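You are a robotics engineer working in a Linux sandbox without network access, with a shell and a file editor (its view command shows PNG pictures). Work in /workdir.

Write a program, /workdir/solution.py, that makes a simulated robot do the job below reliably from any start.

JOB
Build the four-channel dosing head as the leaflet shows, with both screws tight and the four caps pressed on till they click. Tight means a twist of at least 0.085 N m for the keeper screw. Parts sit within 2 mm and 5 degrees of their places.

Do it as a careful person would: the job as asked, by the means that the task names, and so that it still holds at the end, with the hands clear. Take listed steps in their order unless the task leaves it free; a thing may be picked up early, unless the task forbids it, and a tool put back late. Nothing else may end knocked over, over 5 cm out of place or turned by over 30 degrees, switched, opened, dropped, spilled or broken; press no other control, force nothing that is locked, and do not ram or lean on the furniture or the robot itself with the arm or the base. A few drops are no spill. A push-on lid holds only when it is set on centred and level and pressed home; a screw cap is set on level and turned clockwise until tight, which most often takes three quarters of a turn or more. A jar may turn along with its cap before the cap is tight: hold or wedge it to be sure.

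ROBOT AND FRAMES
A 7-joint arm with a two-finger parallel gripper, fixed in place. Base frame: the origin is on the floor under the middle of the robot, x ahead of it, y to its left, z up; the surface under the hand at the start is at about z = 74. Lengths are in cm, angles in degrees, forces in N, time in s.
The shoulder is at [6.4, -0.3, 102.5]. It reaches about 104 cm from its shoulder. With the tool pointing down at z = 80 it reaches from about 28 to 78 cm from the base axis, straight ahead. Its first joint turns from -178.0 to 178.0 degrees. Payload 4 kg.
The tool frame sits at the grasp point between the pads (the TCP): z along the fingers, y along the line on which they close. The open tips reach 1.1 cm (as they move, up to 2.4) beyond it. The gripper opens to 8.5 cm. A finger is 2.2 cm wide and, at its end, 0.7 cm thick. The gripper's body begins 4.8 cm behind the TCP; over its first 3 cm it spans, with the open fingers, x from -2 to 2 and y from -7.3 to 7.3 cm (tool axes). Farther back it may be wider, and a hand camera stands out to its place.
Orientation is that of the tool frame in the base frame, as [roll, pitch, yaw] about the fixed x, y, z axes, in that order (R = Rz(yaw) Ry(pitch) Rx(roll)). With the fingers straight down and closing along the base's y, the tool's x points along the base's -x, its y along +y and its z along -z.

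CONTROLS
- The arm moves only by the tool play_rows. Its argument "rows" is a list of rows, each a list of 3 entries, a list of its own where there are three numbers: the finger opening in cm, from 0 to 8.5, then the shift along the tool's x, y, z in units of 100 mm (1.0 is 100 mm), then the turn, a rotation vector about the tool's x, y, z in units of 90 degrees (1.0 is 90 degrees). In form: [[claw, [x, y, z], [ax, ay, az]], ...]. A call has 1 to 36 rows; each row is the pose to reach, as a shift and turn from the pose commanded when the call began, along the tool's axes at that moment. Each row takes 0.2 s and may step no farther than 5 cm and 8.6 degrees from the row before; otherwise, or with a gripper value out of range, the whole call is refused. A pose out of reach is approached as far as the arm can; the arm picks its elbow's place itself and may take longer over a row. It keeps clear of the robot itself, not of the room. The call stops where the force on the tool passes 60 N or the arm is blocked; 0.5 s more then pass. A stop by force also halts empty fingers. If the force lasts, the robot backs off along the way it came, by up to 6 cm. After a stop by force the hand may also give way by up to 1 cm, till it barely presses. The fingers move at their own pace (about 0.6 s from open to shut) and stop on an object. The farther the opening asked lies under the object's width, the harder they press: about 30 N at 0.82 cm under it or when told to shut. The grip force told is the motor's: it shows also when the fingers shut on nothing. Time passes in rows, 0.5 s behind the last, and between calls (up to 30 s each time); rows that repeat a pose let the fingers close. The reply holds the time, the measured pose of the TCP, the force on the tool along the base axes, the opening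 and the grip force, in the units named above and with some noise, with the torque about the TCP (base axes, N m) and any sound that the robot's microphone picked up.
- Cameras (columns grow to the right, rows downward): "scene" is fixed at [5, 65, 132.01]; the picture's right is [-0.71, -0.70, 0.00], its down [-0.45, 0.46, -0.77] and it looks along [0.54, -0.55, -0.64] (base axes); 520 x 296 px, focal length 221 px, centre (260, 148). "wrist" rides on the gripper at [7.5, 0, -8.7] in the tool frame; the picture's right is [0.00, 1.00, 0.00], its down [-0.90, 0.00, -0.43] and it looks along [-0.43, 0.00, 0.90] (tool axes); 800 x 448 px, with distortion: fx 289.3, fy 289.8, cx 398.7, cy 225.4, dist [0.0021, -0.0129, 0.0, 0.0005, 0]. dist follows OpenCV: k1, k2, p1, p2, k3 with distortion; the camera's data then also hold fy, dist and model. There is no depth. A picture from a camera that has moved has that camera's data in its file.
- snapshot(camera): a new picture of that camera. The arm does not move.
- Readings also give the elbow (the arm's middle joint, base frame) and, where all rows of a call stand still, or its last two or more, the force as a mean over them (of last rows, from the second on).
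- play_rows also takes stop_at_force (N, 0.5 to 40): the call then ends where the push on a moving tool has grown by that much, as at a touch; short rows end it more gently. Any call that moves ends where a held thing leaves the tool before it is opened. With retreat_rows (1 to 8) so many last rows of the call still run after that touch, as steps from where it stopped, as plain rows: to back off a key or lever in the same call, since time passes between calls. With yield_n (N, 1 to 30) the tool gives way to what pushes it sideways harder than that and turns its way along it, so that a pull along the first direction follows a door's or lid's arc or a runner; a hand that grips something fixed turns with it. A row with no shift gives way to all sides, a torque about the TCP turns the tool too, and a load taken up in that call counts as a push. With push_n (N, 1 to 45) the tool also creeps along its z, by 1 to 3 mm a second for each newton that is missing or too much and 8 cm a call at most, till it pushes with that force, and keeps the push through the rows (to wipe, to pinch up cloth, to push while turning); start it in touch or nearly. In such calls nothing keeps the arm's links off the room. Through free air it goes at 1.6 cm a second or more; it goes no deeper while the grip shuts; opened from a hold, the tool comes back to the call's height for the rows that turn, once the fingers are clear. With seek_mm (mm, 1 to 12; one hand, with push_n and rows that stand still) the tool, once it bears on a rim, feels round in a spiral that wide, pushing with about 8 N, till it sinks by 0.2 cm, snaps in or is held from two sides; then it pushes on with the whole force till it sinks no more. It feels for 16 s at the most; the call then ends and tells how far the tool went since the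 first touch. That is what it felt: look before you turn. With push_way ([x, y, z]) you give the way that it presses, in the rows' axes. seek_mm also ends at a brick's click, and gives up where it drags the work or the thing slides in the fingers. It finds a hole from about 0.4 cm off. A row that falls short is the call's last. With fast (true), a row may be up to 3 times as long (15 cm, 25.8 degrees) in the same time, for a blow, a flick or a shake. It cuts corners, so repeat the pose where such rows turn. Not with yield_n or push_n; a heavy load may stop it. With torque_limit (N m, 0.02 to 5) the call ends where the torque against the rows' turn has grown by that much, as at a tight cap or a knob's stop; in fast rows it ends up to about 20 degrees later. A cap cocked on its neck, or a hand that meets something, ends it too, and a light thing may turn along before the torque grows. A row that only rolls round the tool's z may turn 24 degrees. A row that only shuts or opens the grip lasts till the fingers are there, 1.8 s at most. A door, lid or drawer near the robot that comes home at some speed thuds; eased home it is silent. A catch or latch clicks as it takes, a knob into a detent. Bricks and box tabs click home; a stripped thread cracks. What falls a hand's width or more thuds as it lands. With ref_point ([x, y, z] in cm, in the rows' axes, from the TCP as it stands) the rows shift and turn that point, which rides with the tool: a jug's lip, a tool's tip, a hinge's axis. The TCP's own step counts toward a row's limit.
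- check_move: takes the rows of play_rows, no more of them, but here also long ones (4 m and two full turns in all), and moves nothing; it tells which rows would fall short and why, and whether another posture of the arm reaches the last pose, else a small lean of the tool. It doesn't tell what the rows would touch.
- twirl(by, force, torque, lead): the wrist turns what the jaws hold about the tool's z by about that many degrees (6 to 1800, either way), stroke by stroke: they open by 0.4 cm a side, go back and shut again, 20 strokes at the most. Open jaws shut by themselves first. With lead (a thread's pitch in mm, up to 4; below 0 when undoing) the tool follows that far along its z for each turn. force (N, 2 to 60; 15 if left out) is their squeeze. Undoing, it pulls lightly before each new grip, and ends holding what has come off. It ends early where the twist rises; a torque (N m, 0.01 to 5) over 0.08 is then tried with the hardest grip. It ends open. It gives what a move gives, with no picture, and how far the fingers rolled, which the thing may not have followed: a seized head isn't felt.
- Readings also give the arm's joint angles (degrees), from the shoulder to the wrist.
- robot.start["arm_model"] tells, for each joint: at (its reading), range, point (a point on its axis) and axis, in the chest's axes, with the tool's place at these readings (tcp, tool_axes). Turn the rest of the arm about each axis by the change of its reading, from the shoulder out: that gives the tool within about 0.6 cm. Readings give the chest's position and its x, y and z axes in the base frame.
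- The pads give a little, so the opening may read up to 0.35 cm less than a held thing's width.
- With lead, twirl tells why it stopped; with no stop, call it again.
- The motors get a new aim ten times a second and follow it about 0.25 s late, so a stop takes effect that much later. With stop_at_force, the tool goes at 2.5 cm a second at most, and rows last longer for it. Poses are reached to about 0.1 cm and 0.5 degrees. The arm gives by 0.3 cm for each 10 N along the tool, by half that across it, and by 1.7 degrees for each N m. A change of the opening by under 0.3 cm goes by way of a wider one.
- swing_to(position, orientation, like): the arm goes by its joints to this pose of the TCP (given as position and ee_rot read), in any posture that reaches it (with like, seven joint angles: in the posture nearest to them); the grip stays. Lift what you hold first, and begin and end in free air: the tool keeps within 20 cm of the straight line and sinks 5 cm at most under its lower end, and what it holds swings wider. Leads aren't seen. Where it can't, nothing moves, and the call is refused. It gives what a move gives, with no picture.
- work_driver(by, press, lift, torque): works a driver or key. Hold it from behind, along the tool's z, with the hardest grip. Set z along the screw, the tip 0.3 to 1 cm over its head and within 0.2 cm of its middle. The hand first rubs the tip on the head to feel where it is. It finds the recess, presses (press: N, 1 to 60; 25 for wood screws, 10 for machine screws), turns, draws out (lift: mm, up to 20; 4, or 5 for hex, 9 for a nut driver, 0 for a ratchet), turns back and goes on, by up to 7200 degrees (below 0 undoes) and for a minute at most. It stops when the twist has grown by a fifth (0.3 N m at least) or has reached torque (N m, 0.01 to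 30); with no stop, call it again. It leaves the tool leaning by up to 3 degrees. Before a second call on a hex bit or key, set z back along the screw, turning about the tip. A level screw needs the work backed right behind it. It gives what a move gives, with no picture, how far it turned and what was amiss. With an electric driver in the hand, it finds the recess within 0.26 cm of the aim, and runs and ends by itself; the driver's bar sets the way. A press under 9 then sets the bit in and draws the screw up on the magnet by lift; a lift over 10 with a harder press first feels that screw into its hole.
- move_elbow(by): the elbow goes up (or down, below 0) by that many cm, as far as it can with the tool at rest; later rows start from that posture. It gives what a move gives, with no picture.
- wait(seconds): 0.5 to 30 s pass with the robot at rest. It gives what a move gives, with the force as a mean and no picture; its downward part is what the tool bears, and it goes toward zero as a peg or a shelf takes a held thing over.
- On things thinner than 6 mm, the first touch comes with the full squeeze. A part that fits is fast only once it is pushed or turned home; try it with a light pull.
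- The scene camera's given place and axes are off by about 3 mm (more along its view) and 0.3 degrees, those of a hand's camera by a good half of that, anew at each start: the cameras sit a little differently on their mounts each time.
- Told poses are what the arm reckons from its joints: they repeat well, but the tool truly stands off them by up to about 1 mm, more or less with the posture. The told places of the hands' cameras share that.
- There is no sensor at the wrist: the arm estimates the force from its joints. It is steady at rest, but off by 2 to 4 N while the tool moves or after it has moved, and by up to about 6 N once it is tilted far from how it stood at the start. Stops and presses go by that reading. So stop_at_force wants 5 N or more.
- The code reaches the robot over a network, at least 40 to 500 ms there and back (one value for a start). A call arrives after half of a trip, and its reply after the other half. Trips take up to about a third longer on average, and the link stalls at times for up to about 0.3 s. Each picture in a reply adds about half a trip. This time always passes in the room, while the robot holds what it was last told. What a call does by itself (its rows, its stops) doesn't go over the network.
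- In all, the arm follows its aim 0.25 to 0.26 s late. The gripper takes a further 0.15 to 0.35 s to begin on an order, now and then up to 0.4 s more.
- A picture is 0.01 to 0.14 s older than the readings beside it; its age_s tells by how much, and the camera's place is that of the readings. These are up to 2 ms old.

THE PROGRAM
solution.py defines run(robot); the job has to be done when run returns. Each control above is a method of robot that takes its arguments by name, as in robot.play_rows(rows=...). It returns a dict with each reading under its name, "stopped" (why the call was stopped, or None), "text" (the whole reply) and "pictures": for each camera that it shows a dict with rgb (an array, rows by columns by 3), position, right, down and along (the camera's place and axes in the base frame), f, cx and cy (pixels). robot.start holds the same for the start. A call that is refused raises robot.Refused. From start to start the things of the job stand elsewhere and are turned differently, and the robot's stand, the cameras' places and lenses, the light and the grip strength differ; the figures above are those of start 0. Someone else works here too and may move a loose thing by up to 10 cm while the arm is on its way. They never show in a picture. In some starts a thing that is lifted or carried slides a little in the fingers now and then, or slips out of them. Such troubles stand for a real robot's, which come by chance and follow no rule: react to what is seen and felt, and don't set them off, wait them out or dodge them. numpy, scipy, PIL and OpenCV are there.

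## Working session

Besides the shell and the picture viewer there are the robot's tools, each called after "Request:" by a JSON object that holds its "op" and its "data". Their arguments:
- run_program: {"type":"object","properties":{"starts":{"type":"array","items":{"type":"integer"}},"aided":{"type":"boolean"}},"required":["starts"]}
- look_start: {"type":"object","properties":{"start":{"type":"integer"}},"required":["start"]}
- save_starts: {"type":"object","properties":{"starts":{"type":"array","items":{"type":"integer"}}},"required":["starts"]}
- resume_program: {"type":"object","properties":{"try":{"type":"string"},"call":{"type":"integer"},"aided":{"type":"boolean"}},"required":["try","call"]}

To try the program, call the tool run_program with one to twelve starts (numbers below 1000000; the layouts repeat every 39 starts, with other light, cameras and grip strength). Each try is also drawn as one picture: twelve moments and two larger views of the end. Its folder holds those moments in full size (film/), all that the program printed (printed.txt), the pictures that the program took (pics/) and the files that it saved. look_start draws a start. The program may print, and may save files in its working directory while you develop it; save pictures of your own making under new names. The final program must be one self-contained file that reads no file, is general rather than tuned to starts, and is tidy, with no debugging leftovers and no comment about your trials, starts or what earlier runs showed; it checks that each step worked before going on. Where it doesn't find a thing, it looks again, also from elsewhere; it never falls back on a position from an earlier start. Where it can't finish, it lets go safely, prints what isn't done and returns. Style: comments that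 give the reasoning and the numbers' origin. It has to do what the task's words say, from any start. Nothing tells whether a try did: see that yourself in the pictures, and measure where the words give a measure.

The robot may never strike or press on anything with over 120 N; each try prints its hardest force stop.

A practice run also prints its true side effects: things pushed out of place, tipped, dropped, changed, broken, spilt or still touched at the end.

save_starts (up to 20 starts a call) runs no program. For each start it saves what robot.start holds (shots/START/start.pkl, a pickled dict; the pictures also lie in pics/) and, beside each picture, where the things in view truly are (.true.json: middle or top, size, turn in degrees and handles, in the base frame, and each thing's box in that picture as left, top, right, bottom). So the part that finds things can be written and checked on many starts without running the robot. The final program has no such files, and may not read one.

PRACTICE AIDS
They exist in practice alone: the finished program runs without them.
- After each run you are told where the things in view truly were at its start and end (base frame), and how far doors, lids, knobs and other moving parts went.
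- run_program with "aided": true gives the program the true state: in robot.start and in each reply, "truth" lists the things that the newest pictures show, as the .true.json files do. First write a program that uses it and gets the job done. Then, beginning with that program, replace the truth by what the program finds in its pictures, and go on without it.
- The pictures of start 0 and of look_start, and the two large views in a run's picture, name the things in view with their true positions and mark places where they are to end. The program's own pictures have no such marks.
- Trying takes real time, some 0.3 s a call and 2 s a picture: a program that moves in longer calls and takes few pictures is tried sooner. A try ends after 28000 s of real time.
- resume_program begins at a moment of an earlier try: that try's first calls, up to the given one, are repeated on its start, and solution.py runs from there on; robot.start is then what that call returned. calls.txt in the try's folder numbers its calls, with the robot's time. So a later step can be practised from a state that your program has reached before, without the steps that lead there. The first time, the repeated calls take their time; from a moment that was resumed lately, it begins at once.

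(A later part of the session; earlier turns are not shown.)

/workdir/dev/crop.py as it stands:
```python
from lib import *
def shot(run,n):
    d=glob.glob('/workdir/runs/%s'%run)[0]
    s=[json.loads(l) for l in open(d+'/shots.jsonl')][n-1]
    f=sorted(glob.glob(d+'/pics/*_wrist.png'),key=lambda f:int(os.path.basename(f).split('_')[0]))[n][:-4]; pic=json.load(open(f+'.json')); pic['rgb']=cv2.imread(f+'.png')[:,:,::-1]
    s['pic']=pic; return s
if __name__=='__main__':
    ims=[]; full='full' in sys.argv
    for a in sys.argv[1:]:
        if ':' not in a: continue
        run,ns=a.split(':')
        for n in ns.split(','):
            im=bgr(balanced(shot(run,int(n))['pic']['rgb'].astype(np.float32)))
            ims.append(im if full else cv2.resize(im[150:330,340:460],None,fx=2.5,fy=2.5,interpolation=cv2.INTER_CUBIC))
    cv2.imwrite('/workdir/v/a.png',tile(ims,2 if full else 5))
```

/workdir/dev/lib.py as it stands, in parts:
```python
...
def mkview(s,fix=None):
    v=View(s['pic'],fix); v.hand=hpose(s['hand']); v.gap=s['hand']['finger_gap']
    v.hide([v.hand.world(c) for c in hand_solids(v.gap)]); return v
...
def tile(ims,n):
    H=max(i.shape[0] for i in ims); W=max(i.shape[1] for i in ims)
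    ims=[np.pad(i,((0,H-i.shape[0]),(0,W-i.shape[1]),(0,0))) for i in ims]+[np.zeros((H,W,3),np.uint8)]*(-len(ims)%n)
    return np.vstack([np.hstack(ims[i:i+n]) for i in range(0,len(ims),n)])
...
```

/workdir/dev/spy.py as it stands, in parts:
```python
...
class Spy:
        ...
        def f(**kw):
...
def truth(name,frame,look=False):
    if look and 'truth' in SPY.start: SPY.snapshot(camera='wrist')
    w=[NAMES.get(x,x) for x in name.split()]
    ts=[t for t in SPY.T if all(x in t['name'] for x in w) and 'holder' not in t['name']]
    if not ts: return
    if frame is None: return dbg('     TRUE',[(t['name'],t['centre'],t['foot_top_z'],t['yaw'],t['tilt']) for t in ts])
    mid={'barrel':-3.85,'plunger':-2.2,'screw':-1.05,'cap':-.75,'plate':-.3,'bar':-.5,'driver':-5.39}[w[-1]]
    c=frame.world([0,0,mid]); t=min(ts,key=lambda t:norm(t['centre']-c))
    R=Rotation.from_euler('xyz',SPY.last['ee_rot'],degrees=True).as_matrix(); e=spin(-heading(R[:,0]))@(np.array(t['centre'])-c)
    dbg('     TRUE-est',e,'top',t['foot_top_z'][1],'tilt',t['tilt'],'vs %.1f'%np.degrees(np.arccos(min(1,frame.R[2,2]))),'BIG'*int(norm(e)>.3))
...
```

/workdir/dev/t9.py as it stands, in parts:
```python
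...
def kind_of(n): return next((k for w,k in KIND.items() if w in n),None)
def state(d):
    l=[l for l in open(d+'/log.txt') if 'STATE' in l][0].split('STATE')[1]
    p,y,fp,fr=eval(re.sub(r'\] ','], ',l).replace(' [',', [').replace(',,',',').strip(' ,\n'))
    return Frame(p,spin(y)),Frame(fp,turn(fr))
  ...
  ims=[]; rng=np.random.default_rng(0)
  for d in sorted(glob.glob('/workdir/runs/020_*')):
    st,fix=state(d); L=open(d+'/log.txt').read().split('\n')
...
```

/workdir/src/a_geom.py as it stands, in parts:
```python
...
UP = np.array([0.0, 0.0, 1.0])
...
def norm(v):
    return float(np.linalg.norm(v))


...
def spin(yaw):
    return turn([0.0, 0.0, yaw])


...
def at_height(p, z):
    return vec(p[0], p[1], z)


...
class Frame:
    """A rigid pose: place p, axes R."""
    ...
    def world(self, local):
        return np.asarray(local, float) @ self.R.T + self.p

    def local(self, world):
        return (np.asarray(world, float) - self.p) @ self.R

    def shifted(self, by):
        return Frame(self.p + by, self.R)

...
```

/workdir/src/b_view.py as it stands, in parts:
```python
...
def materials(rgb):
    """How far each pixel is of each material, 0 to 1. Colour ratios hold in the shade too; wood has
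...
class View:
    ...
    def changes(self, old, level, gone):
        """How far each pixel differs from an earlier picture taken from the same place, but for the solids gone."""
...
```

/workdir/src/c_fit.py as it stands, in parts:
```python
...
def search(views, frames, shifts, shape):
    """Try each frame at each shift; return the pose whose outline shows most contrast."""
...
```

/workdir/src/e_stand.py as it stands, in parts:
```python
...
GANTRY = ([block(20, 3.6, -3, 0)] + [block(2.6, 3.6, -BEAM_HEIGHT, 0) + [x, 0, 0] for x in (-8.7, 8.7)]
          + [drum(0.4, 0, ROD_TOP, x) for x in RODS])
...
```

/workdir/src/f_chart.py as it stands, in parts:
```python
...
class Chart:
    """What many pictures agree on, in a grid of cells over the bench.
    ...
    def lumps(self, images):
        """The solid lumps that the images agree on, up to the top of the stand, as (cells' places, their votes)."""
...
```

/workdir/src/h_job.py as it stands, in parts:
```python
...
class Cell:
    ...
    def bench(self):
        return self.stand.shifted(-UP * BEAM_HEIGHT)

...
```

View /workdir/v/a.png

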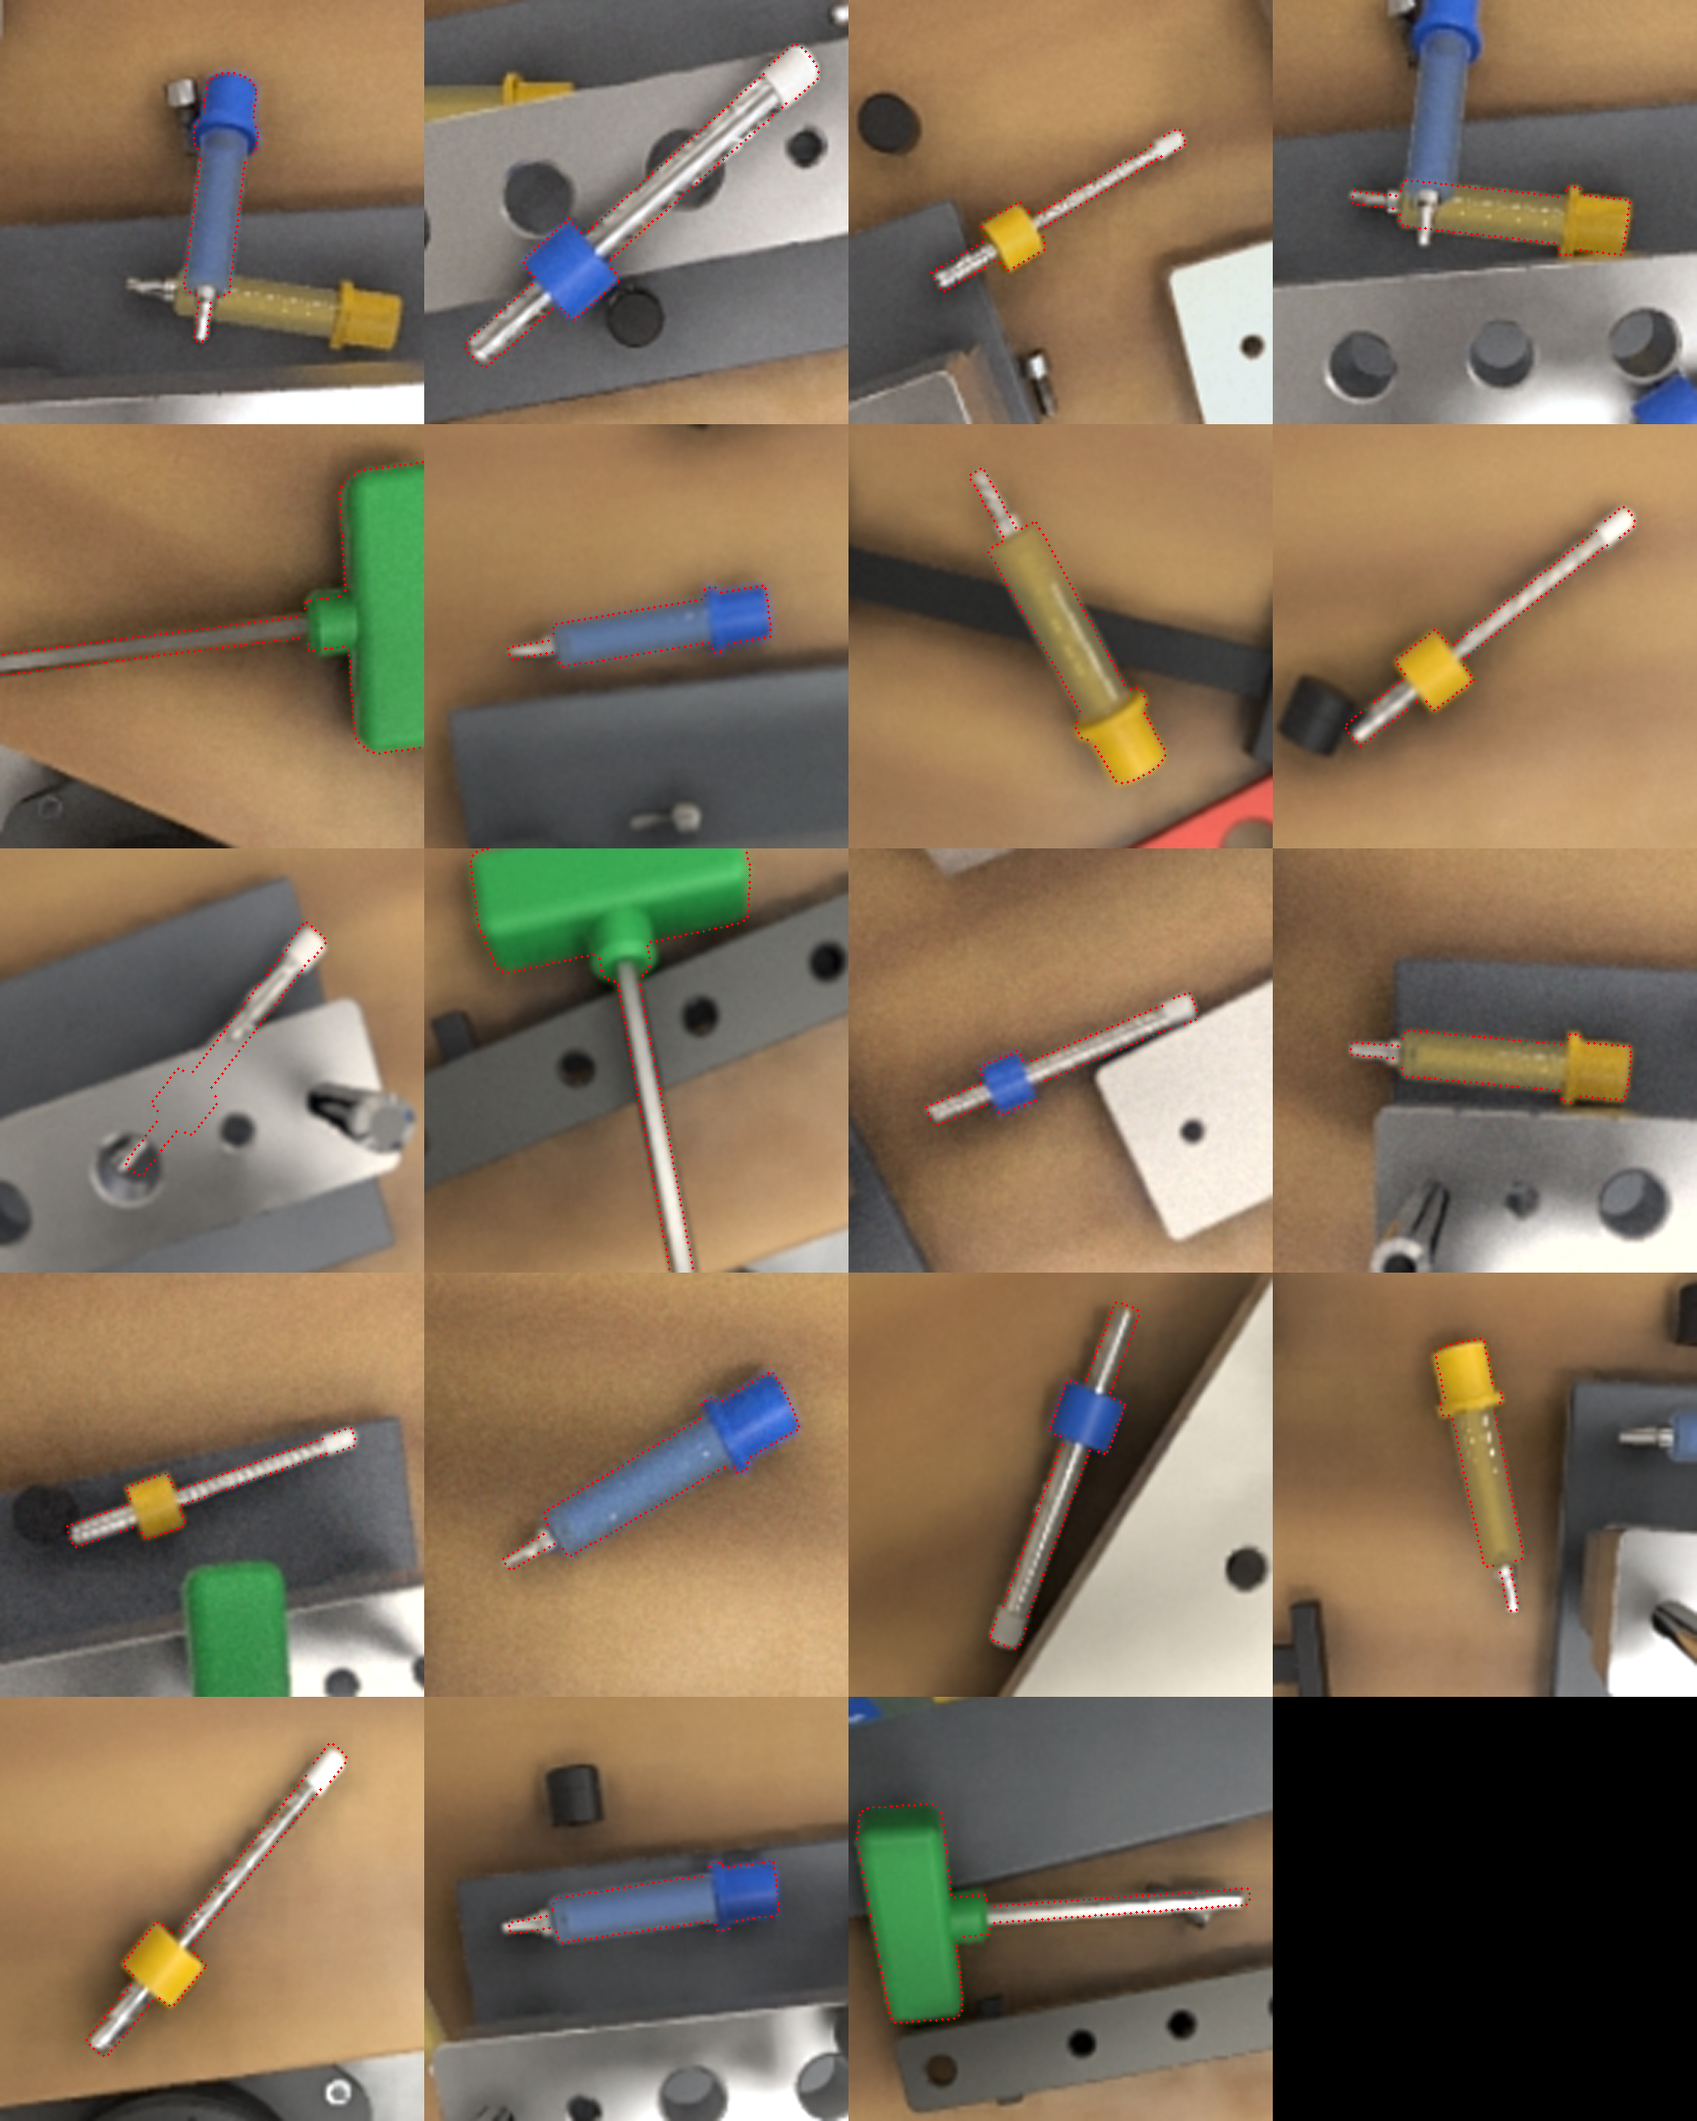

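```bash
cd /workdir/dev; grep -h -E "DROP|LIES" ../runs/020_start0/log.txt | cut -c1-170; grep -h LIES ../runs/020_*/log.txt | awk '{print}' | grep -E "\[[-0-9., ]*, [0-6]?[0-9]\.[0-9]\]" | head
cat > t10.py <<'EOF'
from t9 import *
ims=[]
for d in sorted(glob.glob('/workdir/runs/020_*')):
    st,fix=state(d); L=open(d+'/log.txt').read().split('\n'); run=os.path.basename(d)
    n=int(re.search(r' p(\d+)',[l for l in L if 'LIES' in l][0]).group(1))
    S0=[shot(run,i) for i in range(6,14)]; S1=[shot(run,i) for i in range(n-7,n+1)]
    old=[mkview(s,fix) for s in S0]; new=[mkview(s,fix) for s in S1]
    T0={(t['name'],tuple(t['centre'])):t for s in S0 for t in s['truth']}; T1={(t['name'],tuple(t['centre'])):t for s in S1 for t in s['truth']}
    gone=[]
    for k,t in T0.items():
        if k not in T1 and kind_of(k[0]) and 'holder' not in k[0]:
            kk=kind_of(k[0]); f=Frame(at_height(t['centre'],74+getattr(kk,'rest',t['foot_top_z'][1]-74)),spin(t['yaw'])); gone+=[f.world(s) for s in kk.solids]
    t0=time.time(); bench=st.shifted(-UP*9.2); ch=Chart(new,bench,[st.world(s) for s in GANTRY]); t1=time.time()
    C=[v.changes(o,75.5,gone) for v,o in zip(new,old)]; M=[materials(v.rgb) for v in new]
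    print(run,'chart %.1f changes %.1f'%(t1-t0,time.time()-t1),[round(norm(v.cam.p-o.cam.p),2) for v,o in zip(new,old)])
    moved_=[t for k,t in T1.items() if k not in T0]
    for m in ('black','steel','blue','yellow','green'):
        t1=time.time(); out=[]
        for P,w in ch.lumps([c*mm[m] for c,mm in zip(C,M)]):
            c=w@P/w.sum(); t=min(moved_,key=lambda t:norm(t['centre']-c))
            out.append('%s d%.1f dz%.1f n%d v%.2f'%(t['name'].split()[-1][:5],norm((t['centre']-c)[:2]),c[2]-t['centre'][2],len(w),w.max()))
        print('  ',m,'%.1fs'%(time.time()-t1),out)
    print('   true',[(t['name'].split()[-1][:5],bench.local(t['centre']).round(0).tolist()) for t in moved_ if 'cap' in t['name'] or 'screw' in t['name']])
    ims+=[bgr(new[3].rgb),bgr(np.dstack([C[3]*255]*3))]
cv2.imwrite('/workdir/v/a.png',tile(ims,2))
EOF
python t10.py
```

```text
  90 c42  p17  DROP cap [53.11  6.44 80.32] 0.24
 110 c54  p21  DROP screw [53.32 18.06 82.17] 0.53
 130 c66  p25  DROP cap [44.25 22.76 81.43] 0.53
 149 c78  p29  DROP screw [46.9  34.53 82.5 ] 0.67
 177 c94  p35  DROP cap [60.96 29.23 79.94] 0.15
 197 c106 p39  DROP yellow barrel [44.07 38.39 86.16] 0.67
 216 c118 p43  DROP blue barrel [44.89 36.31 85.66] 0.73
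 237 c130 p47  DROP blue plunger [54.   25.08 85.39] 0.66
 256 c142 p51  DROP yellow plunger [63.79 19.65 88.98] 0.09
 277 c154 p55  DROP hex driver [46.82 28.63 84.01] 0.89
 302 c170 p63  LIES wide syringe barrel [46.9, 36.7, 76.5] -36.0 119 in stand [-2.84  5.5   2.44]
 311 c174 p65  LIES wide plunger [46.9, 27.9, 83.9] -101.0 86 in stand [ 3.4  -0.7   9.84]
 319 c178 p67  LIES narrow plunger [57.2, 24.2, 75.2] 58.0 76 in stand [13.29  3.99  1.14]
 327 c182 p69  LIES narrow syringe barrel [45.9, 34.0, 76.4] 24.0 87 in stand [-1.63  2.89  2.34]
 335 c186 p71  LIES retaining cap [55.0, -0.6, 74.7] 92.0 0 in stand [ 29.32 -15.06   0.64]
 335 c186 p71  LIES retaining cap [57.2, 29.7, 74.7] 93.0 0 in stand [9.39 7.87 0.64]
 335 c186 p71  LIES keeper screw [48.3, 39.0, 74.4] -4.0 80 in stand [-3.48  8.12  0.34]
 342 c190 p73  LIES green hex driver [18.5, 32.7, 74.9] -104.0 90 in stand [-20.03 -17.45   0.84]
 351 c194 p75  LIES retaining cap [51.9, 10.2, 74.7] 175.0 0 in stand [19.47 -9.64  0.64]
 351 c194 p75  LIES retaining cap [44.6, 26.4, 76.3] 47.0 0 in stand [ 2.84 -3.39  2.24]
 351 c194 p75  LIES keeper screw [52.2, 22.5, 74.4] -55.0 80 in stand [10.96 -0.75  0.34]
 361 c198 p77  LIES screw holder [58.8, 14.3, 75.7] -49.0 0 in stand [21.43 -1.86  1.64]
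020_start0 chart 3.6 changes 0.9 [0.28, 0.1, 0.05, 0.09, 0.1, 0.02, 0.08, 0.16]
   black 2.3s ['cap d0.5 dz-0.2 n6 v0.60', 'cap d0.1 dz0.3 n56 v1.00', 'cap d0.2 dz-0.3 n586 v1.00', 'screw d0.2 dz0.8 n29 v0.91', 'barre d1.8 dz0.3 n298 v0.99', 'barre d2.6 dz-0.4 n154 v0.95', 'plung d3.5 dz0.2 n38 v0.58', 'cap d0.1 dz0.3 n59 v1.00', 'plung d3.8 dz0.6 n1 v0.46', 'plung d4.1 dz1.1 n3 v0.48', 'screw d2.0 dz6.7 n10 v0.77', 'barre d1.6 dz2.7 n12 v0.50', 'plung d2.7 dz-3.6 n5 v0.62', 'plung d3.0 dz-3.1 n2 v0.51', 'cap d2.8 dz15.5 n4 v0.74', 'plung d5.3 dz0.9 n1 v0.46', 'cap d2.7 dz11.4 n2 v0.46', 'plung d7.5 dz2.4 n2 v0.47', 'plung d7.9 dz2.9 n1 v0.45', 'cap d3.4 dz14.0 n15 v0.51', 'plung d8.2 dz3.4 n1 v0.48', 'plung d8.4 dz3.9 n1 v0.47', 'plung d10.5 dz5.4 n16 v0.57', 'cap d4.8 dz13.6 n1 v0.45', 'cap d5.0 dz14.4 n2 v0.45', 'plung d7.7 dz5.4 n1 v0.45', 'cap d5.3 dz15.1 n1 v0.46', 'plung d5.7 dz6.3 n30 v0.50', 'plung d8.0 dz6.2 n3 v0.46', 'cap d5.5 dz15.6 n2 v0.47']
   steel 2.4s ['drive d1.4 dz0.2 n87 v0.81', 'cap d0.1 dz0.6 n42 v0.99', 'cap d0.2 dz-0.3 n586 v1.00', 'screw d0.3 dz1.0 n52 v0.96', 'holde d3.7 dz1.5 n120 v0.71', 'barre d0.8 dz-0.0 n848 v1.00', 'plung d3.3 dz0.5 n57 v0.90', 'plung d2.7 dz-0.4 n16 v0.90', 'holde d1.1 dz-0.5 n43 v0.59', 'cap d0.1 dz0.7 n34 v1.00', 'barre d6.7 dz1.2 n424 v0.93', 'drive d3.3 dz-0.1 n1 v0.46', 'drive d3.1 dz-0.1 n1 v0.47', 'holde d6.6 dz-0.7 n10 v0.50', 'holde d5.5 dz1.9 n52 v0.87', 'screw d2.3 dz0.9 n2 v0.48', 'screw d2.2 dz0.9 n1 v0.46', 'screw d2.0 dz0.9 n2 v0.49', 'holde d2.1 dz2.6 n55 v0.69', 'holde d4.0 dz1.1 n7 v0.51', 'screw d1.3 dz2.9 n1 v0.45', 'screw d2.1 dz6.9 n15 v0.77', 'drive d4.4 dz3.9 n1 v0.46', 'barre d1.6 dz2.8 n12 v0.52', 'drive d4.1 dz4.4 n1 v0.47', 'drive d3.8 dz4.4 n1 v0.46', 'drive d3.3 dz4.4 n1 v0.46', 'drive d2.0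 dz6.5 n27 v0.59', 'drive d4.3 dz4.9 n1 v0.46', 'drive d4.0 dz4.9 n1 v0.48', 'drive d3.5 dz4.9 n1 v0.47', 'drive d3.0 dz4.9 n1 v0.47', 'drive d4.3 dz5.4 n1 v0.46', 'drive d3.8 dz5.4 n1 v0.47', 'drive d3.5 dz5.7 n4 v0.47', 'drive d3.0 dz5.4 n1 v0.45', 'plung d2.7 dz-3.6 n5 v0.62', 'drive d4.5 dz5.9 n1 v0.45', 'drive d4.0 dz5.9 n1 v0.47', 'drive d3.2 dz5.9 n1 v0.46', 'plung d3.0 dz-3.1 n2 v0.51', 'drive d4.3 dz6.4 n1 v0.47', 'drive d4.0 dz6.4 n1 v0.46', 'drive d3.5 dz6.4 n1 v0.46', 'drive d3.0 dz6.4 n1 v0.46', 'drive d4.5 dz6.9 n1 v0.46', 'drive d4.2 dz6.9 n1 v0.47', 'drive d3.7 dz6.9 n1 v0.47', 'drive d3.2 dz6.9 n1 v0.46', 'barre d1.8 dz6.5 n26 v0.57', 'drive d4.0 dz7.4 n1 v0.47', 'drive d3.5 dz7.4 n1 v0.46', 'drive d4.2 dz7.9 n1 v0.47', 'drive d3.7 dz7.9 n1 v0.46', 'drive d3.5 dz7.9 n1 v0.46', 'barre d1.5 dz6.3 n1 v0.45', 'drive d4.5 dz8.4 n1 v0.46', 'drive d4.2 dz8.4 n1 v0.46', 'drive d3.7 dz8.4 n1 v0.46', 'plung d3.3 dz0.4 n12 v0.89', 'plung d1.7 dz-0.2 n36 v0.87', 'barre d0.5 dz6.8 n1 v0.47', 'drive d4.7 dz8.9 n1 v0.46', 'drive d4.5 dz8.9 n1 v0.46', 'drive d4.0 dz8.9 n1 v0.46', 'drive d3.5 dz8.9 n1 v0.45', 'barre d0.6 dz7.3 n1 v0.46', 'barre d0.7 dz7.3 n1 v0.46', 'drive d4.2 dz9.4 n1 v0.46', 'drive d3.8 dz9.4 n1 v0.46', 'drive d2.0 dz10.0 n5 v0.49', 'barre d3.2 dz6.1 n2 v0.45', 'drive d4.5 dz9.9 n1 v0.46', 'drive d4.0 dz9.9 n1 v0.45', 'cap d2.7 dz15.5 n7 v0.74', 'barre d1.5 dz8.3 n2 v0.47', 'drive d4.7 dz10.4 n1 v0.45', 'drive d4.1 dz10.4 n1 v0.45', 'drive d3.4 dz10.4 n1 v0.46', 'barre d10.0 dz7.1 n1 v0.45', 'drive d4.3 dz10.9 n1 v0.45', 'plung d7.1 dz1.9 n1 v0.46', 'cap d3.1 dz12.7 n11 v0.50', 'drive d4.6 dz11.4 n1 v0.45', 'plung d1.7 dz2.4 n1 v0.51', 'plung d7.4 dz2.6 n3 v0.49', 'drive d4.8 dz11.9 n1 v0.45', 'drive d3.2 dz11.9 n1 v0.45', 'plung d8.2 dz3.4 n4 v0.51',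 'plung d7.4 dz2.9 n1 v0.46', 'plung d7.8 dz3.1 n3 v0.48', 'barre d10.5 dz8.6 n1 v0.46', 'plung d8.4 dz4.1 n10 v0.51', 'plung d7.5 dz3.4 n3 v0.49', 'drive d3.5 dz12.9 n1 v0.46', 'plung d8.1 dz3.9 n1 v0.46', 'plung d7.7 dz3.9 n1 v0.46', 'drive d3.6 dz13.4 n1 v0.46', 'plung d7.6 dz4.6 n3 v0.47', 'plung d10.4 dz4.6 n9 v0.57', 'holde d3.2 dz13.3 n8 v0.50', 'drive d3.8 dz13.9 n1 v0.45', 'plung d3.0 dz4.9 n1 v0.47', 'plung d7.9 dz4.9 n1 v0.47', 'holde d4.4 dz13.9 n17 v0.56', 'barre d7.5 dz11.4 n8 v0.48', 'drive d3.9 dz14.4 n1 v0.45', 'plung d2.8 dz5.8 n8 v0.54', 'plung d7.7 dz5.7 n2 v0.45', 'plung d7.8 dz6.4 n10 v0.63', 'holde d7.7 dz14.1 n11 v0.57', 'plung d10.4 dz6.0 n16 v0.58', 'plung d13.9 dz5.9 n7 v0.53', 'barre d8.2 dz11.1 n1 v0.45', 'cap d5.3 dz15.1 n1 v0.46', 'plung d5.7 dz6.3 n31 v0.50', 'plung d8.1 dz6.3 n5 v0.48', 'plung d10.1 dz6.2 n13 v0.52', 'plung d8.7 dz5.9 n2 v0.47', 'drive d4.2 dz15.4 n1 v0.46', 'cap d5.5 dz15.6 n2 v0.46', 'holde d2.7 dz14.6 n3 v0.51', 'plung d12.9 dz6.4 n1 v0.46']
   blue 2.5s ['screw d1.2 dz0.8 n52 v0.99', 'plung d2.1 dz-1.1 n1 v0.48', 'plung d1.6 dz0.5 n30 v0.96', 'plung d12.5 dz6.3 n3 v0.51']
   yellow 2.5s ['barre d3.0 dz-0.0 n82 v0.93', 'plung d1.5 dz0.5 n26 v0.93', 'plung d3.1 dz7.6 n1 v0.46', 'plung d12.9 dz4.9 n1 v0.47', 'plung d13.3 dz6.4 n1 v0.47']
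   green 2.5s ['drive d4.2 dz0.8 n1186 v1.00', 'drive d4.6 dz4.4 n1 v0.45', 'drive d4.9 dz4.9 n1 v0.45', 'drive d7.4 dz14.8 n180 v0.81', 'drive d5.9 dz5.4 n1 v0.45', 'drive d4.2 dz13.2 n600 v0.54']
   true [('cap', [29.0, -15.0, 1.0]), ('cap', [9.0, 8.0, 1.0]), ('screw', [-3.0, 8.0, 0.0]), ('cap', [19.0, -10.0, 1.0]), ('cap', [3.0, -3.0, 2.0]), ('screw', [11.0, -1.0, 0.0]), ('holde', [21.0, -2.0, 2.0])]
020_start12 chart 3.0 changes 0.8 [0.11, 0.27, 0.1, 0.12, 0.07, 0.14, 0.12, 0.17]
   black 2.4s ['cap d0.3 dz0.5 n80 v0.86', 'cap d0.1 dz0.5 n66 v1.00', 'screw d0.2 dz0.1 n175 v1.00', 'plung d1.3 dz0.2 n242 v0.98', 'barre d0.6 dz0.3 n93 v0.94', 'cap d0.1 dz0.3 n69 v1.00', 'cap d0.2 dz0.4 n67 v1.00', 'drive d5.3 dz-2.1 n3 v0.46', 'plung d2.7 dz-0.9 n1 v0.45', 'plung d3.2 dz-0.4 n1 v0.46', 'drive d1.0 dz0.1 n2 v0.45', 'plung d3.3 dz1.6 n1 v0.46', 'cap d0.4 dz10.2 n88 v0.58', 'plung d3.4 dz3.7 n9 v0.61', 'barre d1.0 dz5.1 n12 v0.54', 'barre d1.7 dz5.7 n14 v0.48', 'plung d1.1 dz4.6 n1 v0.48', 'barre d1.5 dz6.1 n1 v0.46', 'plung d3.6 dz5.1 n1 v0.46', 'screw d2.2 dz5.8 n24 v0.55', 'screw d3.6 dz5.9 n12 v0.60', 'plung d3.6 dz5.8 n2 v0.49', 'screw d3.6 dz6.9 n4 v0.52', 'screw d1.8 dz7.4 n1 v0.46', 'drive d2.7 dz6.6 n3 v0.49', 'drive d2.9 dz7.6 n2 v0.47', 'cap d3.4 dz14.0 n28 v0.58', 'screw d3.7 dz12.2 n74 v0.60', 'plung d4.1 dz14.6 n24 v0.50', 'plung d6.0 dz12.6 n17 v0.68', 'cap d3.9 dz14.8 n9 v0.51', 'plung d5.4 dz12.9 n2 v0.47', 'cap d0.5 dz15.0 n13 v0.54', 'cap d4.6 dz15.4 n13 v0.62']
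   steel 2.4s ['drive d2.0 dz0.3 n63 v0.91', 'cap d0.3 dz0.6 n86 v0.87', 'cap d0.1 dz0.6 n58 v1.00', 'screw d0.2 dz0.2 n195 v1.00', 'plung d0.9 dz0.1 n441 v0.99', 'barre d1.0 dz0.5 n186 v0.98', 'rest d14.7 dz5.8 n172 v0.93', 'screw d9.1 dz3.7 n53 v0.77', 'screw d12.0 dz3.9 n68 v0.75', 'rest d15.9 dz4.4 n238 v0.95', 'cap d0.5 dz0.5 n112 v1.00', 'plung d1.0 dz0.3 n34 v0.84', 'cap d0.2 dz0.6 n46 v1.00', 'screw d0.5 dz0.6 n13 v0.92', 'drive d1.2 dz-2.4 n1 v0.45', 'rest d4.1 dz0.3 n1 v0.46', 'rest d5.7 dz0.6 n5 v0.48', 'rest d2.7 dz1.4 n10 v0.82', 'bar d1.9 dz0.2 n3 v0.49', 'cap d6.9 dz2.7 n41 v0.67', 'barre d1.1 dz3.3 n8 v0.53', 'plung d3.6 dz2.6 n1 v0.47', 'barre d2.0 dz5.8 n52 v0.50', 'cap d0.4 dz10.6 n80 v0.58', 'rest d12.8 dz5.1 n11 v0.54', 'barre d1.1 dz5.2 n24 v0.56', 'barre d0.7 dz4.6 n1 v0.46', 'barre d1.9 dz4.9 n3 v0.48', 'drive d2.1 dz2.6 n1 v0.45', 'drive d0.8 dz4.1 n3 v0.48', 'screw d2.3 dz6.0 n43 v0.55', 'screw d3.7 dz6.4 n34 v0.61', 'drive d6.3 dz4.6 n1 v0.45', 'drive d7.4 dz8.4 n56 v0.81', 'screw d8.6 dz13.4 n74 v0.65', 'screw d1.8 dz7.4 n1 v0.46', 'barre d2.9 dz8.6 n1 v0.46', 'screw d2.3 dz8.2 n4 v0.47', 'barre d2.2 dz9.6 n3 v0.48', 'cap d3.4 dz14.0 n29 v0.58', 'barre d2.4 dz10.1 n1 v0.45', 'drive d2.1 dz9.1 n6 v0.53', 'screw d3.8 dz12.7 n85 v0.62', 'plung d7.0 dz10.9 n2 v0.45', 'screw d9.5 dz14.6 n21 v0.62', 'plung d7.6 dz12.9 n20 v0.54', 'plung d4.2 dz14.5 n21 v0.55', 'drive d3.4 dz12.2 n14 v0.51', 'plung d5.7 dz12.8 n42 v0.69', 'plung d5.8 dz13.1 n40 v0.57', 'cap d3.8 dz14.5 n9 v0.63', 'cap d0.3 dz15.1 n25 v0.54', 'cap d4.6 dz15.5 n15 v0.63', 'plung d7.0 dz13.6 n1 v0.45', 'barre d14.0 dz14.7 n1 v0.45', 'barre d7.5 dz15.2 n2 v0.50', 'plung d5.7 dz14.1 n1 v0.45', 'plung d6.1 dz14.1 n1 v0.46', 'screw d13.0 dz16.0 n2 v0.51', 'screw d3.1 dz16.0 n2 v0.51']
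   blue 2.4s ['plung d1.2 dz-1.6 n3 v0.54', 'barre d3.0 dz0.6 n77 v0.99', 'plung d0.9 dz3.2 n20 v0.86']
   yellow 2.4s ['barre d2.8 dz0.0 n106 v0.99', 'plung d1.5 dz0.6 n41 v0.98', 'cap d1.6 dz13.6 n1 v0.45', 'cap d1.4 dz14.9 n6 v0.52']
   green 2.4s ['drive d3.9 dz-1.5 n1193 v1.00', 'drive d6.4 dz12.2 n272 v0.62', 'drive d6.2 dz12.1 n296 v0.57']
   true [('cap', [24.0, -10.0, 1.0]), ('cap', [9.0, 20.0, 1.0]), ('cap', [-2.0, 13.0, 1.0]), ('screw', [-4.0, 1.0, 2.0]), ('screw', [21.0, 20.0, 0.0]), ('cap', [13.0, -8.0, 1.0])]
020_start25 chart 2.8 changes 0.8 [0.17, 0.08, 0.16, 0.07, 0.09, 0.21, 0.36, 0.22]
   black 2.4s ['cap d0.0 dz0.3 n64 v0.93', 'cap d0.2 dz-0.2 n544 v1.00', 'plung d0.9 dz0.2 n10 v0.55', 'cap d6.0 dz-0.4 n19 v0.71', 'barre d2.6 dz0.3 n393 v0.99', 'plung d4.2 dz-0.9 n3 v0.86', 'cap d1.6 dz-0.2 n1154 v1.00', 'barre d2.2 dz-2.1 n1 v0.49', 'barre d1.8 dz-2.1 n1 v0.47', 'barre d0.6 dz-0.0 n56 v0.76', 'cap d0.1 dz0.2 n76 v1.00', 'cap d4.4 dz-1.0 n1 v0.46', 'barre d2.6 dz0.1 n3 v0.67', 'plung d1.2 dz1.1 n1 v0.46', 'drive d4.3 dz-3.1 n2 v0.55', 'drive d3.7 dz-3.1 n1 v0.46', 'drive d1.8 dz-3.1 n1 v0.47', 'barre d3.0 dz3.8 n21 v0.56', 'plung d3.1 dz1.6 n1 v0.45', 'cap d3.1 dz1.5 n2 v0.49', 'plung d2.9 dz2.1 n1 v0.49', 'cap d3.1 dz2.0 n1 v0.50', 'cap d2.5 dz3.4 n6 v0.51', 'cap d2.4 dz3.0 n1 v0.48', 'drive d3.8 dz-1.6 n3 v0.54', 'drive d5.5 dz-1.0 n7 v0.51', 'drive d3.5 dz-0.6 n3 v0.48', 'cap d1.4 dz4.5 n1 v0.45', 'drive d3.4 dz0.7 n8 v0.61', 'drive d4.3 dz0.4 n1 v0.50', 'drive d4.8 dz0.4 n1 v0.47', 'drive d2.5 dz1.4 n5 v0.61', 'cap d1.8 dz7.2 n3 v0.48', 'cap d2.1 dz7.5 n1 v0.45', 'cap d2.0 dz8.0 n8 v0.47', 'barre d4.3 dz7.9 n1 v0.45', 'barre d5.9 dz9.9 n55 v0.58', 'cap d1.2 dz13.6 n31 v0.59', 'barre d3.7 dz8.6 n3 v0.47', 'drive d8.1 dz7.0 n127 v0.58', 'drive d6.6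 dz5.1 n27 v0.52', 'cap d3.5 dz11.4 n17 v0.58', 'cap d3.9 dz10.1 n7 v0.51', 'barre d3.9 dz9.4 n1 v0.47', 'drive d6.5 dz5.7 n8 v0.47', 'drive d2.3 dz6.2 n2 v0.46', 'drive d8.8 dz5.9 n1 v0.46', 'drive d9.5 dz6.4 n1 v0.46', 'drive d8.6 dz6.4 n1 v0.45', 'barre d3.1 dz11.4 n1 v0.46', 'drive d2.6 dz7.6 n3 v0.49', 'barre d3.0 dz12.4 n1 v0.46', 'drive d7.3 dz8.3 n6 v0.46', 'drive d6.5 dz9.1 n35 v0.51', 'barre d3.5 dz13.6 n21 v0.57', 'drive d8.1 dz8.4 n1 v0.45', 'drive d5.6 dz8.9 n1 v0.45', 'barre d3.1 dz13.8 n4 v0.47', 'barre d4.9 dz13.4 n2 v0.46', 'drive d7.6 dz9.3 n5 v0.47', 'drive d5.6 dz9.4 n1 v0.46', 'drive d5.9 dz9.4 n2 v0.47']
   steel 2.4s ['cap d0.0 dz0.5 n55 v0.93', 'cap d0.2 dz-0.2 n550 v1.00', 'plung d1.1 dz0.3 n92 v0.97', 'cap d6.0 dz-0.4 n19 v0.71', 'barre d2.6 dz0.3 n391 v0.99', 'plung d4.2 dz-0.9 n3 v0.86', 'cap d2.0 dz-0.1 n1535 v1.00', 'barre d2.9 dz0.0 n25 v0.88', 'holde d0.8 dz-1.3 n32 v0.63', 'barre d5.3 dz0.2 n78 v0.87', 'barre d1.5 dz0.1 n64 v0.98', 'cap d0.1 dz0.3 n65 v1.00', 'barre d3.9 dz0.2 n7 v0.55', 'plung d4.1 dz0.4 n2 v0.49', 'screw d0.4 dz-0.3 n50 v0.92', 'barre d3.2 dz0.0 n1 v0.47', 'barre d2.8 dz0.4 n3 v0.53', 'cap d4.4 dz-1.0 n1 v0.46', 'barre d3.1 dz0.4 n49 v0.83', 'barre d3.3 dz0.5 n2 v0.50', 'holde d3.8 dz1.8 n130 v0.60', 'holde d2.2 dz2.2 n46 v0.75', 'barre d1.8 dz-0.1 n2 v0.46', 'holde d2.2 dz2.4 n29 v0.55', 'plung d2.3 dz2.6 n1 v0.45', 'plung d1.2 dz1.1 n1 v0.47', 'barre d4.7 dz-0.6 n2 v0.47', 'drive d4.3 dz-3.1 n2 v0.55', 'drive d3.7 dz-3.1 n1 v0.46', 'plung d1.2 dz3.1 n1 v0.45', 'drive d1.8 dz-3.1 n1 v0.47', 'barre d3.0 dz4.6 n30 v0.59', 'plung d3.1 dz1.6 n1 v0.45', 'cap d3.1 dz1.5 n2 v0.49', 'plung d1.0 dz1.7 n5 v0.46', 'barre d0.7 dz3.0 n1 v0.46', 'barre d0.4 dz3.5 n3 v0.47', 'plung d2.9 dz2.1 n1 v0.49', 'cap d3.1 dz2.0 n1 v0.50', 'plung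 d2.2 dz2.1 n1 v0.46', 'cap d2.5 dz3.4 n6 v0.51', 'barre d3.7 dz0.9 n2 v0.48', 'barre d4.2 dz1.3 n10 v0.49', 'cap d2.4 dz3.0 n1 v0.48', 'drive d3.8 dz-1.6 n3 v0.54', 'drive d5.5 dz-1.0 n7 v0.51', 'plung d1.4 dz3.3 n6 v0.47', 'plung d2.0 dz3.1 n2 v0.48', 'cap d1.9 dz4.0 n16 v0.49', 'drive d3.5 dz-0.6 n3 v0.48', 'plung d2.2 dz5.5 n28 v0.49', 'drive d5.8 dz0.2 n2 v0.46', 'plung d1.7 dz4.6 n1 v0.45', 'barre d2.3 dz2.9 n2 v0.45', 'barre d1.9 dz2.9 n2 v0.46', 'drive d3.4 dz0.7 n8 v0.61', 'drive d4.3 dz0.4 n1 v0.50', 'drive d5.6 dz0.4 n3 v0.52', 'drive d2.6 dz1.4 n7 v0.62', 'drive d5.6 dz1.4 n4 v0.48', 'cap d3.2 dz6.0 n4 v0.48', 'barre d2.0 dz4.9 n8 v0.51', 'screw d2.4 dz5.1 n23 v0.55', 'cap d3.5 dz6.5 n2 v0.49', 'drive d3.6 dz1.9 n4 v0.49', 'barre d2.7 dz5.2 n20 v0.52', 'drive d2.2 dz4.0 n148 v0.62', 'drive d8.2 dz6.4 n268 v0.60', 'screw d0.9 dz5.3 n3 v0.46', 'barre d4.3 dz7.9 n1 v0.45', 'drive d7.0 dz5.0 n131 v0.57', 'barre d5.9 dz10.1 n51 v0.58', 'cap d1.1 dz13.5 n29 v0.59', 'screw d6.6 dz7.0 n6 v0.47', 'barre d4.4 dz9.1 n33 v0.57', 'screw d2.0 dz7.2 n4 v0.49', 'drive d2.9 dz4.4 n2 v0.47', 'cap d3.4 dz11.4 n19 v0.59', 'drive d3.1 dz4.9 n1 v0.45', 'drive d0.8 dz4.9 n2 v0.45', 'cap d3.9 dz10.3 n14 v0.58', 'cap d2.1 dz9.5 n1 v0.45', 'drive d8.4 dz4.9 n1 v0.45', 'barre d1.5 dz8.4 n2 v0.46', 'barre d1.1 dz8.4 n2 v0.47', 'screw d6.3 dz8.6 n1 v0.46', 'barre d4.2 dz10.7 n2 v0.48', 'barre d3.1 dz10.9 n1 v0.46', 'drive d8.6 dz6.4 n1 v0.45', 'barre d0.8 dz9.5 n3 v0.47', 'screw d1.6 dz11.0 n35 v0.60', 'drive d2.6 dz7.5 n6 v0.50', 'drive d5.3 dz6.9 n1 v0.45', 'barre d3.1 dz11.4 n1 v0.47', 'barre d2.2 dz11.4 n30 v0.59', 'screw d6.2 dz10.1 n1 v0.46', 'barre d3.1 dz11.9 n1 v0.47', 'barre d5.9 dz10.1 n1 v0.47', 'barre d4.9 dz10.1 n1 v0.45', 'barre d3.4 dz13.5 n1 v0.46', 'screw d6.3 dz10.6 n1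 v0.48', 'barre d3.0 dz12.4 n1 v0.46', 'drive d7.2 dz7.9 n1 v0.45', 'barre d0.9 dz11.0 n7 v0.52', 'barre d3.4 dz14.0 n2 v0.47', 'drive d6.5 dz9.1 n36 v0.53', 'drive d11.4 dz9.0 n18 v0.54', 'holde d1.1 dz13.6 n2 v0.47', 'drive d3.6 dz8.4 n2 v0.47', 'barre d3.5 dz13.5 n22 v0.56', 'barre d3.8 dz13.5 n12 v0.53', 'drive d7.3 dz8.4 n1 v0.45', 'drive d8.1 dz8.4 n1 v0.46', 'drive d7.3 dz8.4 n3 v0.46', 'barre d5.4 dz12.9 n1 v0.45', 'drive d8.0 dz9.1 n22 v0.56', 'drive d3.8 dz8.9 n2 v0.46', 'drive d5.3 dz9.2 n7 v0.49', 'barre d3.2 dz13.8 n4 v0.47', 'barre d4.9 dz13.4 n2 v0.47', 'drive d7.7 dz9.3 n8 v0.48', 'drive d9.4 dz9.2 n2 v0.45', 'drive d5.9 dz9.4 n2 v0.47', 'barre d3.3 dz13.9 n1 v0.46', 'drive d8.2 dz9.4 n2 v0.47', 'drive d9.2 dz9.4 n3 v0.46', 'drive d10.9 dz9.4 n1 v0.45']
   blue 2.5s ['plung d1.5 dz0.4 n14 v0.75', 'barre d3.1 dz0.5 n71 v0.99', 'barre d3.5 dz13.9 n34 v0.53']
   yellow 2.4s ['barre d2.9 dz-0.2 n138 v0.99', 'plung d1.6 dz0.4 n28 v0.77']
   green 2.7s ['cap d5.3 dz-2.0 n1 v0.51', 'cap d4.1 dz-1.0 n1 v0.45', 'drive d2.0 dz-1.6 n2 v0.53', 'drive d1.8 dz-0.6 n1 v0.46', 'drive d2.0 dz0.9 n1 v0.52', 'drive d0.5 dz4.4 n942 v1.00', 'drive d4.1 dz1.4 n3 v0.55', 'drive d1.7 dz9.1 n7 v0.46', 'drive d4.7 dz9.3 n15 v0.48']
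   true [('cap', [0.0, 5.0, 2.0]), ('cap', [-16.0, 14.0, 1.0]), ('cap', [37.0, -6.0, 1.0]), ('screw', [22.0, 9.0, 4.0]), ('cap', [6.0, -4.0, 2.0]), ('holde', [24.0, -4.0, 2.0])]
020_start6 chart 2.9 changes 0.8 [0.14, 0.07, 0.11, 0.12, 0.16, 0.1, 0.1, 0.05]
   black 2.3s ['screw d0.8 dz0.1 n4 v0.54', 'drive d6.1 dz0.4 n340 v0.99', 'cap d1.6 dz-0.1 n1582 v1.00', 'cap d1.9 dz-0.4 n5 v0.52', 'cap d0.1 dz0.1 n69 v1.00', 'cap d0.1 dz0.7 n66 v0.93', 'plung d0.7 dz0.8 n96 v0.77', 'plung d2.4 dz-0.4 n1 v0.46', 'drive d0.4 dz0.9 n1 v0.45', 'barre d4.4 dz2.3 n11 v0.88', 'barre d1.4 dz2.2 n16 v0.52', 'barre d7.3 dz2.9 n1 v0.45', 'barre d3.0 dz2.9 n1 v0.46', 'barre d2.1 dz5.2 n42 v0.62', 'barre d7.3 dz3.9 n1 v0.50', 'cap d1.2 dz4.0 n5 v0.49', 'cap d2.1 dz4.0 n3 v0.47', 'cap d3.5 dz-3.3 n15 v0.47', 'plung d7.0 dz8.4 n219 v0.63', 'plung d6.7 dz6.2 n1 v0.45', 'cap d4.5 dz-2.0 n66 v0.58', 'plung d6.6 dz6.7 n1 v0.46', 'plung d6.5 dz7.7 n1 v0.45', 'cap d0.4 dz-0.2 n35 v0.95', 'cap d3.7 dz-1.5 n5 v0.48', 'cap d2.3 dz-1.1 n1 v0.45', 'cap d6.7 dz2.0 n178 v0.57', 'cap d7.9 dz0.4 n6 v0.51', 'plung d5.1 dz13.7 n22 v0.67', 'plung d5.2 dz9.6 n10 v0.47', 'cap d1.9 dz14.7 n27 v0.62', 'cap d5.1 dz5.4 n220 v0.50', 'plung d4.9 dz9.4 n2 v0.45', 'cap d8.6 dz5.9 n2 v0.48', 'cap d10.4 dz6.4 n1 v0.45', 'plung d4.8 dz11.7 n1 v0.46']
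   steel 2.5s ['plung d2.7 dz8.5 n144 v0.96', 'plung d1.7 dz-0.1 n46 v0.90', 'screw d18.0 dz-1.1 n19 v0.74', 'drive d3.7 dz0.2 n486 v0.99', 'barre d2.8 dz-0.1 n9 v0.78', 'cap d1.9 dz-0.2 n1669 v1.00', 'cap d1.9 dz-0.4 n5 v0.53', 'cap d0.0 dz0.2 n50 v1.00', 'rest d15.0 dz9.1 n255 v0.84', 'plung d3.7 dz3.3 n159 v0.97', 'cap d0.1 dz0.8 n71 v0.93', 'plung d1.2 dz1.3 n107 v0.84', 'plung d1.7 dz-0.3 n22 v0.57', 'plung d3.3 dz0.4 n23 v0.81', 'drive d5.5 dz-1.1 n1 v0.45', 'barre d12.6 dz4.2 n108 v0.90', 'plung d2.3 dz0.4 n3 v0.49', 'screw d17.8 dz0.2 n214 v0.68', 'plung d1.4 dz-1.1 n2 v0.46', 'barre d4.4 dz2.3 n13 v0.89', 'barre d1.5 dz2.4 n9 v0.50', 'plung d2.1 dz8.7 n80 v0.88', 'barre d7.3 dz2.9 n1 v0.45', 'barre d2.2 dz5.2 n52 v0.62', 'screw d14.1 dz3.5 n11 v0.49', 'barre d7.3 dz3.9 n1 v0.50', 'cap d1.2 dz4.0 n5 v0.49', 'cap d2.1 dz4.0 n3 v0.47', 'cap d3.7 dz-3.3 n8 v0.47', 'plung d6.7 dz6.2 n1 v0.45', 'barre d2.1 dz6.2 n5 v0.51', 'cap d4.5 dz-1.9 n52 v0.58', 'plung d6.6 dz6.7 n1 v0.45', 'barre d2.2 dz7.0 n3 v0.48', 'plung d6.5 dz7.7 n1 v0.45', 'plung d3.9 dz7.7 n1 v0.46', 'cap d4.2 dz-1.6 n2 v0.51', 'cap d0.1 dz0.1 n116 v0.99', 'cap d3.6 dz-1.6 n2 v0.47', 'plung d4.5 dz12.4 n45 v0.61', 'cap d3.7 dz-1.1 n7 v0.53', 'cap d2.3 dz-1.1 n1 v0.45', 'cap d3.8 dz-1.1 n1 v0.47', 'barre d2.5 dz7.5 n10 v0.51', 'cap d6.9 dz2.4 n110 v0.62', 'plung d0.6 dz9.8 n2 v0.47', 'plung d3.1 dz10.2 n1 v0.46', 'plung d3.7 dz10.2 n1 v0.46', 'plung d7.7 dz6.9 n5 v0.50', 'plung d3.1 dz10.7 n1 v0.46', 'plung d3.6 dz11.2 n1 v0.46', 'plung d5.1 dz13.7 n22 v0.67', 'cap d8.9 dz2.8 n11 v0.50', 'cap d2.7 dz2.4 n1 v0.45', 'cap d1.8 dz2.7 n9 v0.49', 'cap d1.4 dz3.4 n18 v0.50', 'cap d2.1 dz4.5 n51 v0.50', 'plung d6.0 dz9.9 n8 v0.51', 'plung d6.3 dz9.9 n8 v0.49', 'cap d0.9 dz3.4 n4 v0.47', 'cap d1.9 dz14.7 n32 v0.62',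 'plung d7.3 dz8.7 n1 v0.45', 'plung d3.6 dz13.2 n1 v0.45', 'screw d13.3 dz12.0 n83 v0.50', 'screw d3.0 dz12.1 n24 v0.53', 'cap d3.2 dz3.9 n1 v0.47', 'cap d2.1 dz4.8 n47 v0.59', 'cap d1.3 dz3.9 n1 v0.46', 'cap d5.1 dz5.4 n220 v0.50', 'plung d8.8 dz11.0 n22 v0.72', 'cap d1.2 dz4.4 n3 v0.55', 'plung d7.5 dz9.9 n2 v0.50', 'cap d5.0 dz4.9 n1 v0.49', 'plung d7.3 dz11.3 n6 v0.54', 'screw d12.5 dz13.1 n2 v0.46', 'cap d10.4 dz6.4 n1 v0.45', 'cap d0.9 dz6.4 n2 v0.46', 'cap d2.8 dz6.4 n2 v0.45']
   blue 2.5s ['barre d3.0 dz0.4 n56 v0.95', 'plung d1.7 dz0.5 n33 v0.82', 'cap d3.1 dz-1.1 n2 v0.46', 'plung d0.2 dz10.8 n2 v0.49', 'plung d8.0 dz11.2 n6 v0.56']
   yellow 2.4s ['plung d1.6 dz0.6 n28 v0.84', 'barre d3.0 dz0.3 n110 v0.99', 'plung d1.9 dz8.8 n80 v0.85', 'barre d3.6 dz6.2 n6 v0.47', 'barre d8.1 dz15.0 n1 v0.46', 'barre d8.3 dz15.5 n1 v0.46']
   green 2.4s ['drive d4.1 dz0.5 n1468 v1.00', 'cap d10.6 dz6.1 n79 v0.54']
   true [('cap', [-7.0, 7.0, 1.0]), ('cap', [31.0, 11.0, 1.0]), ('cap', [-1.0, 1.0, 10.0]), ('cap', [2.0, 3.0, 2.0]), ('screw', [3.0, -7.0, 0.0]), ('screw', [8.0, -10.0, 3.0])]
```

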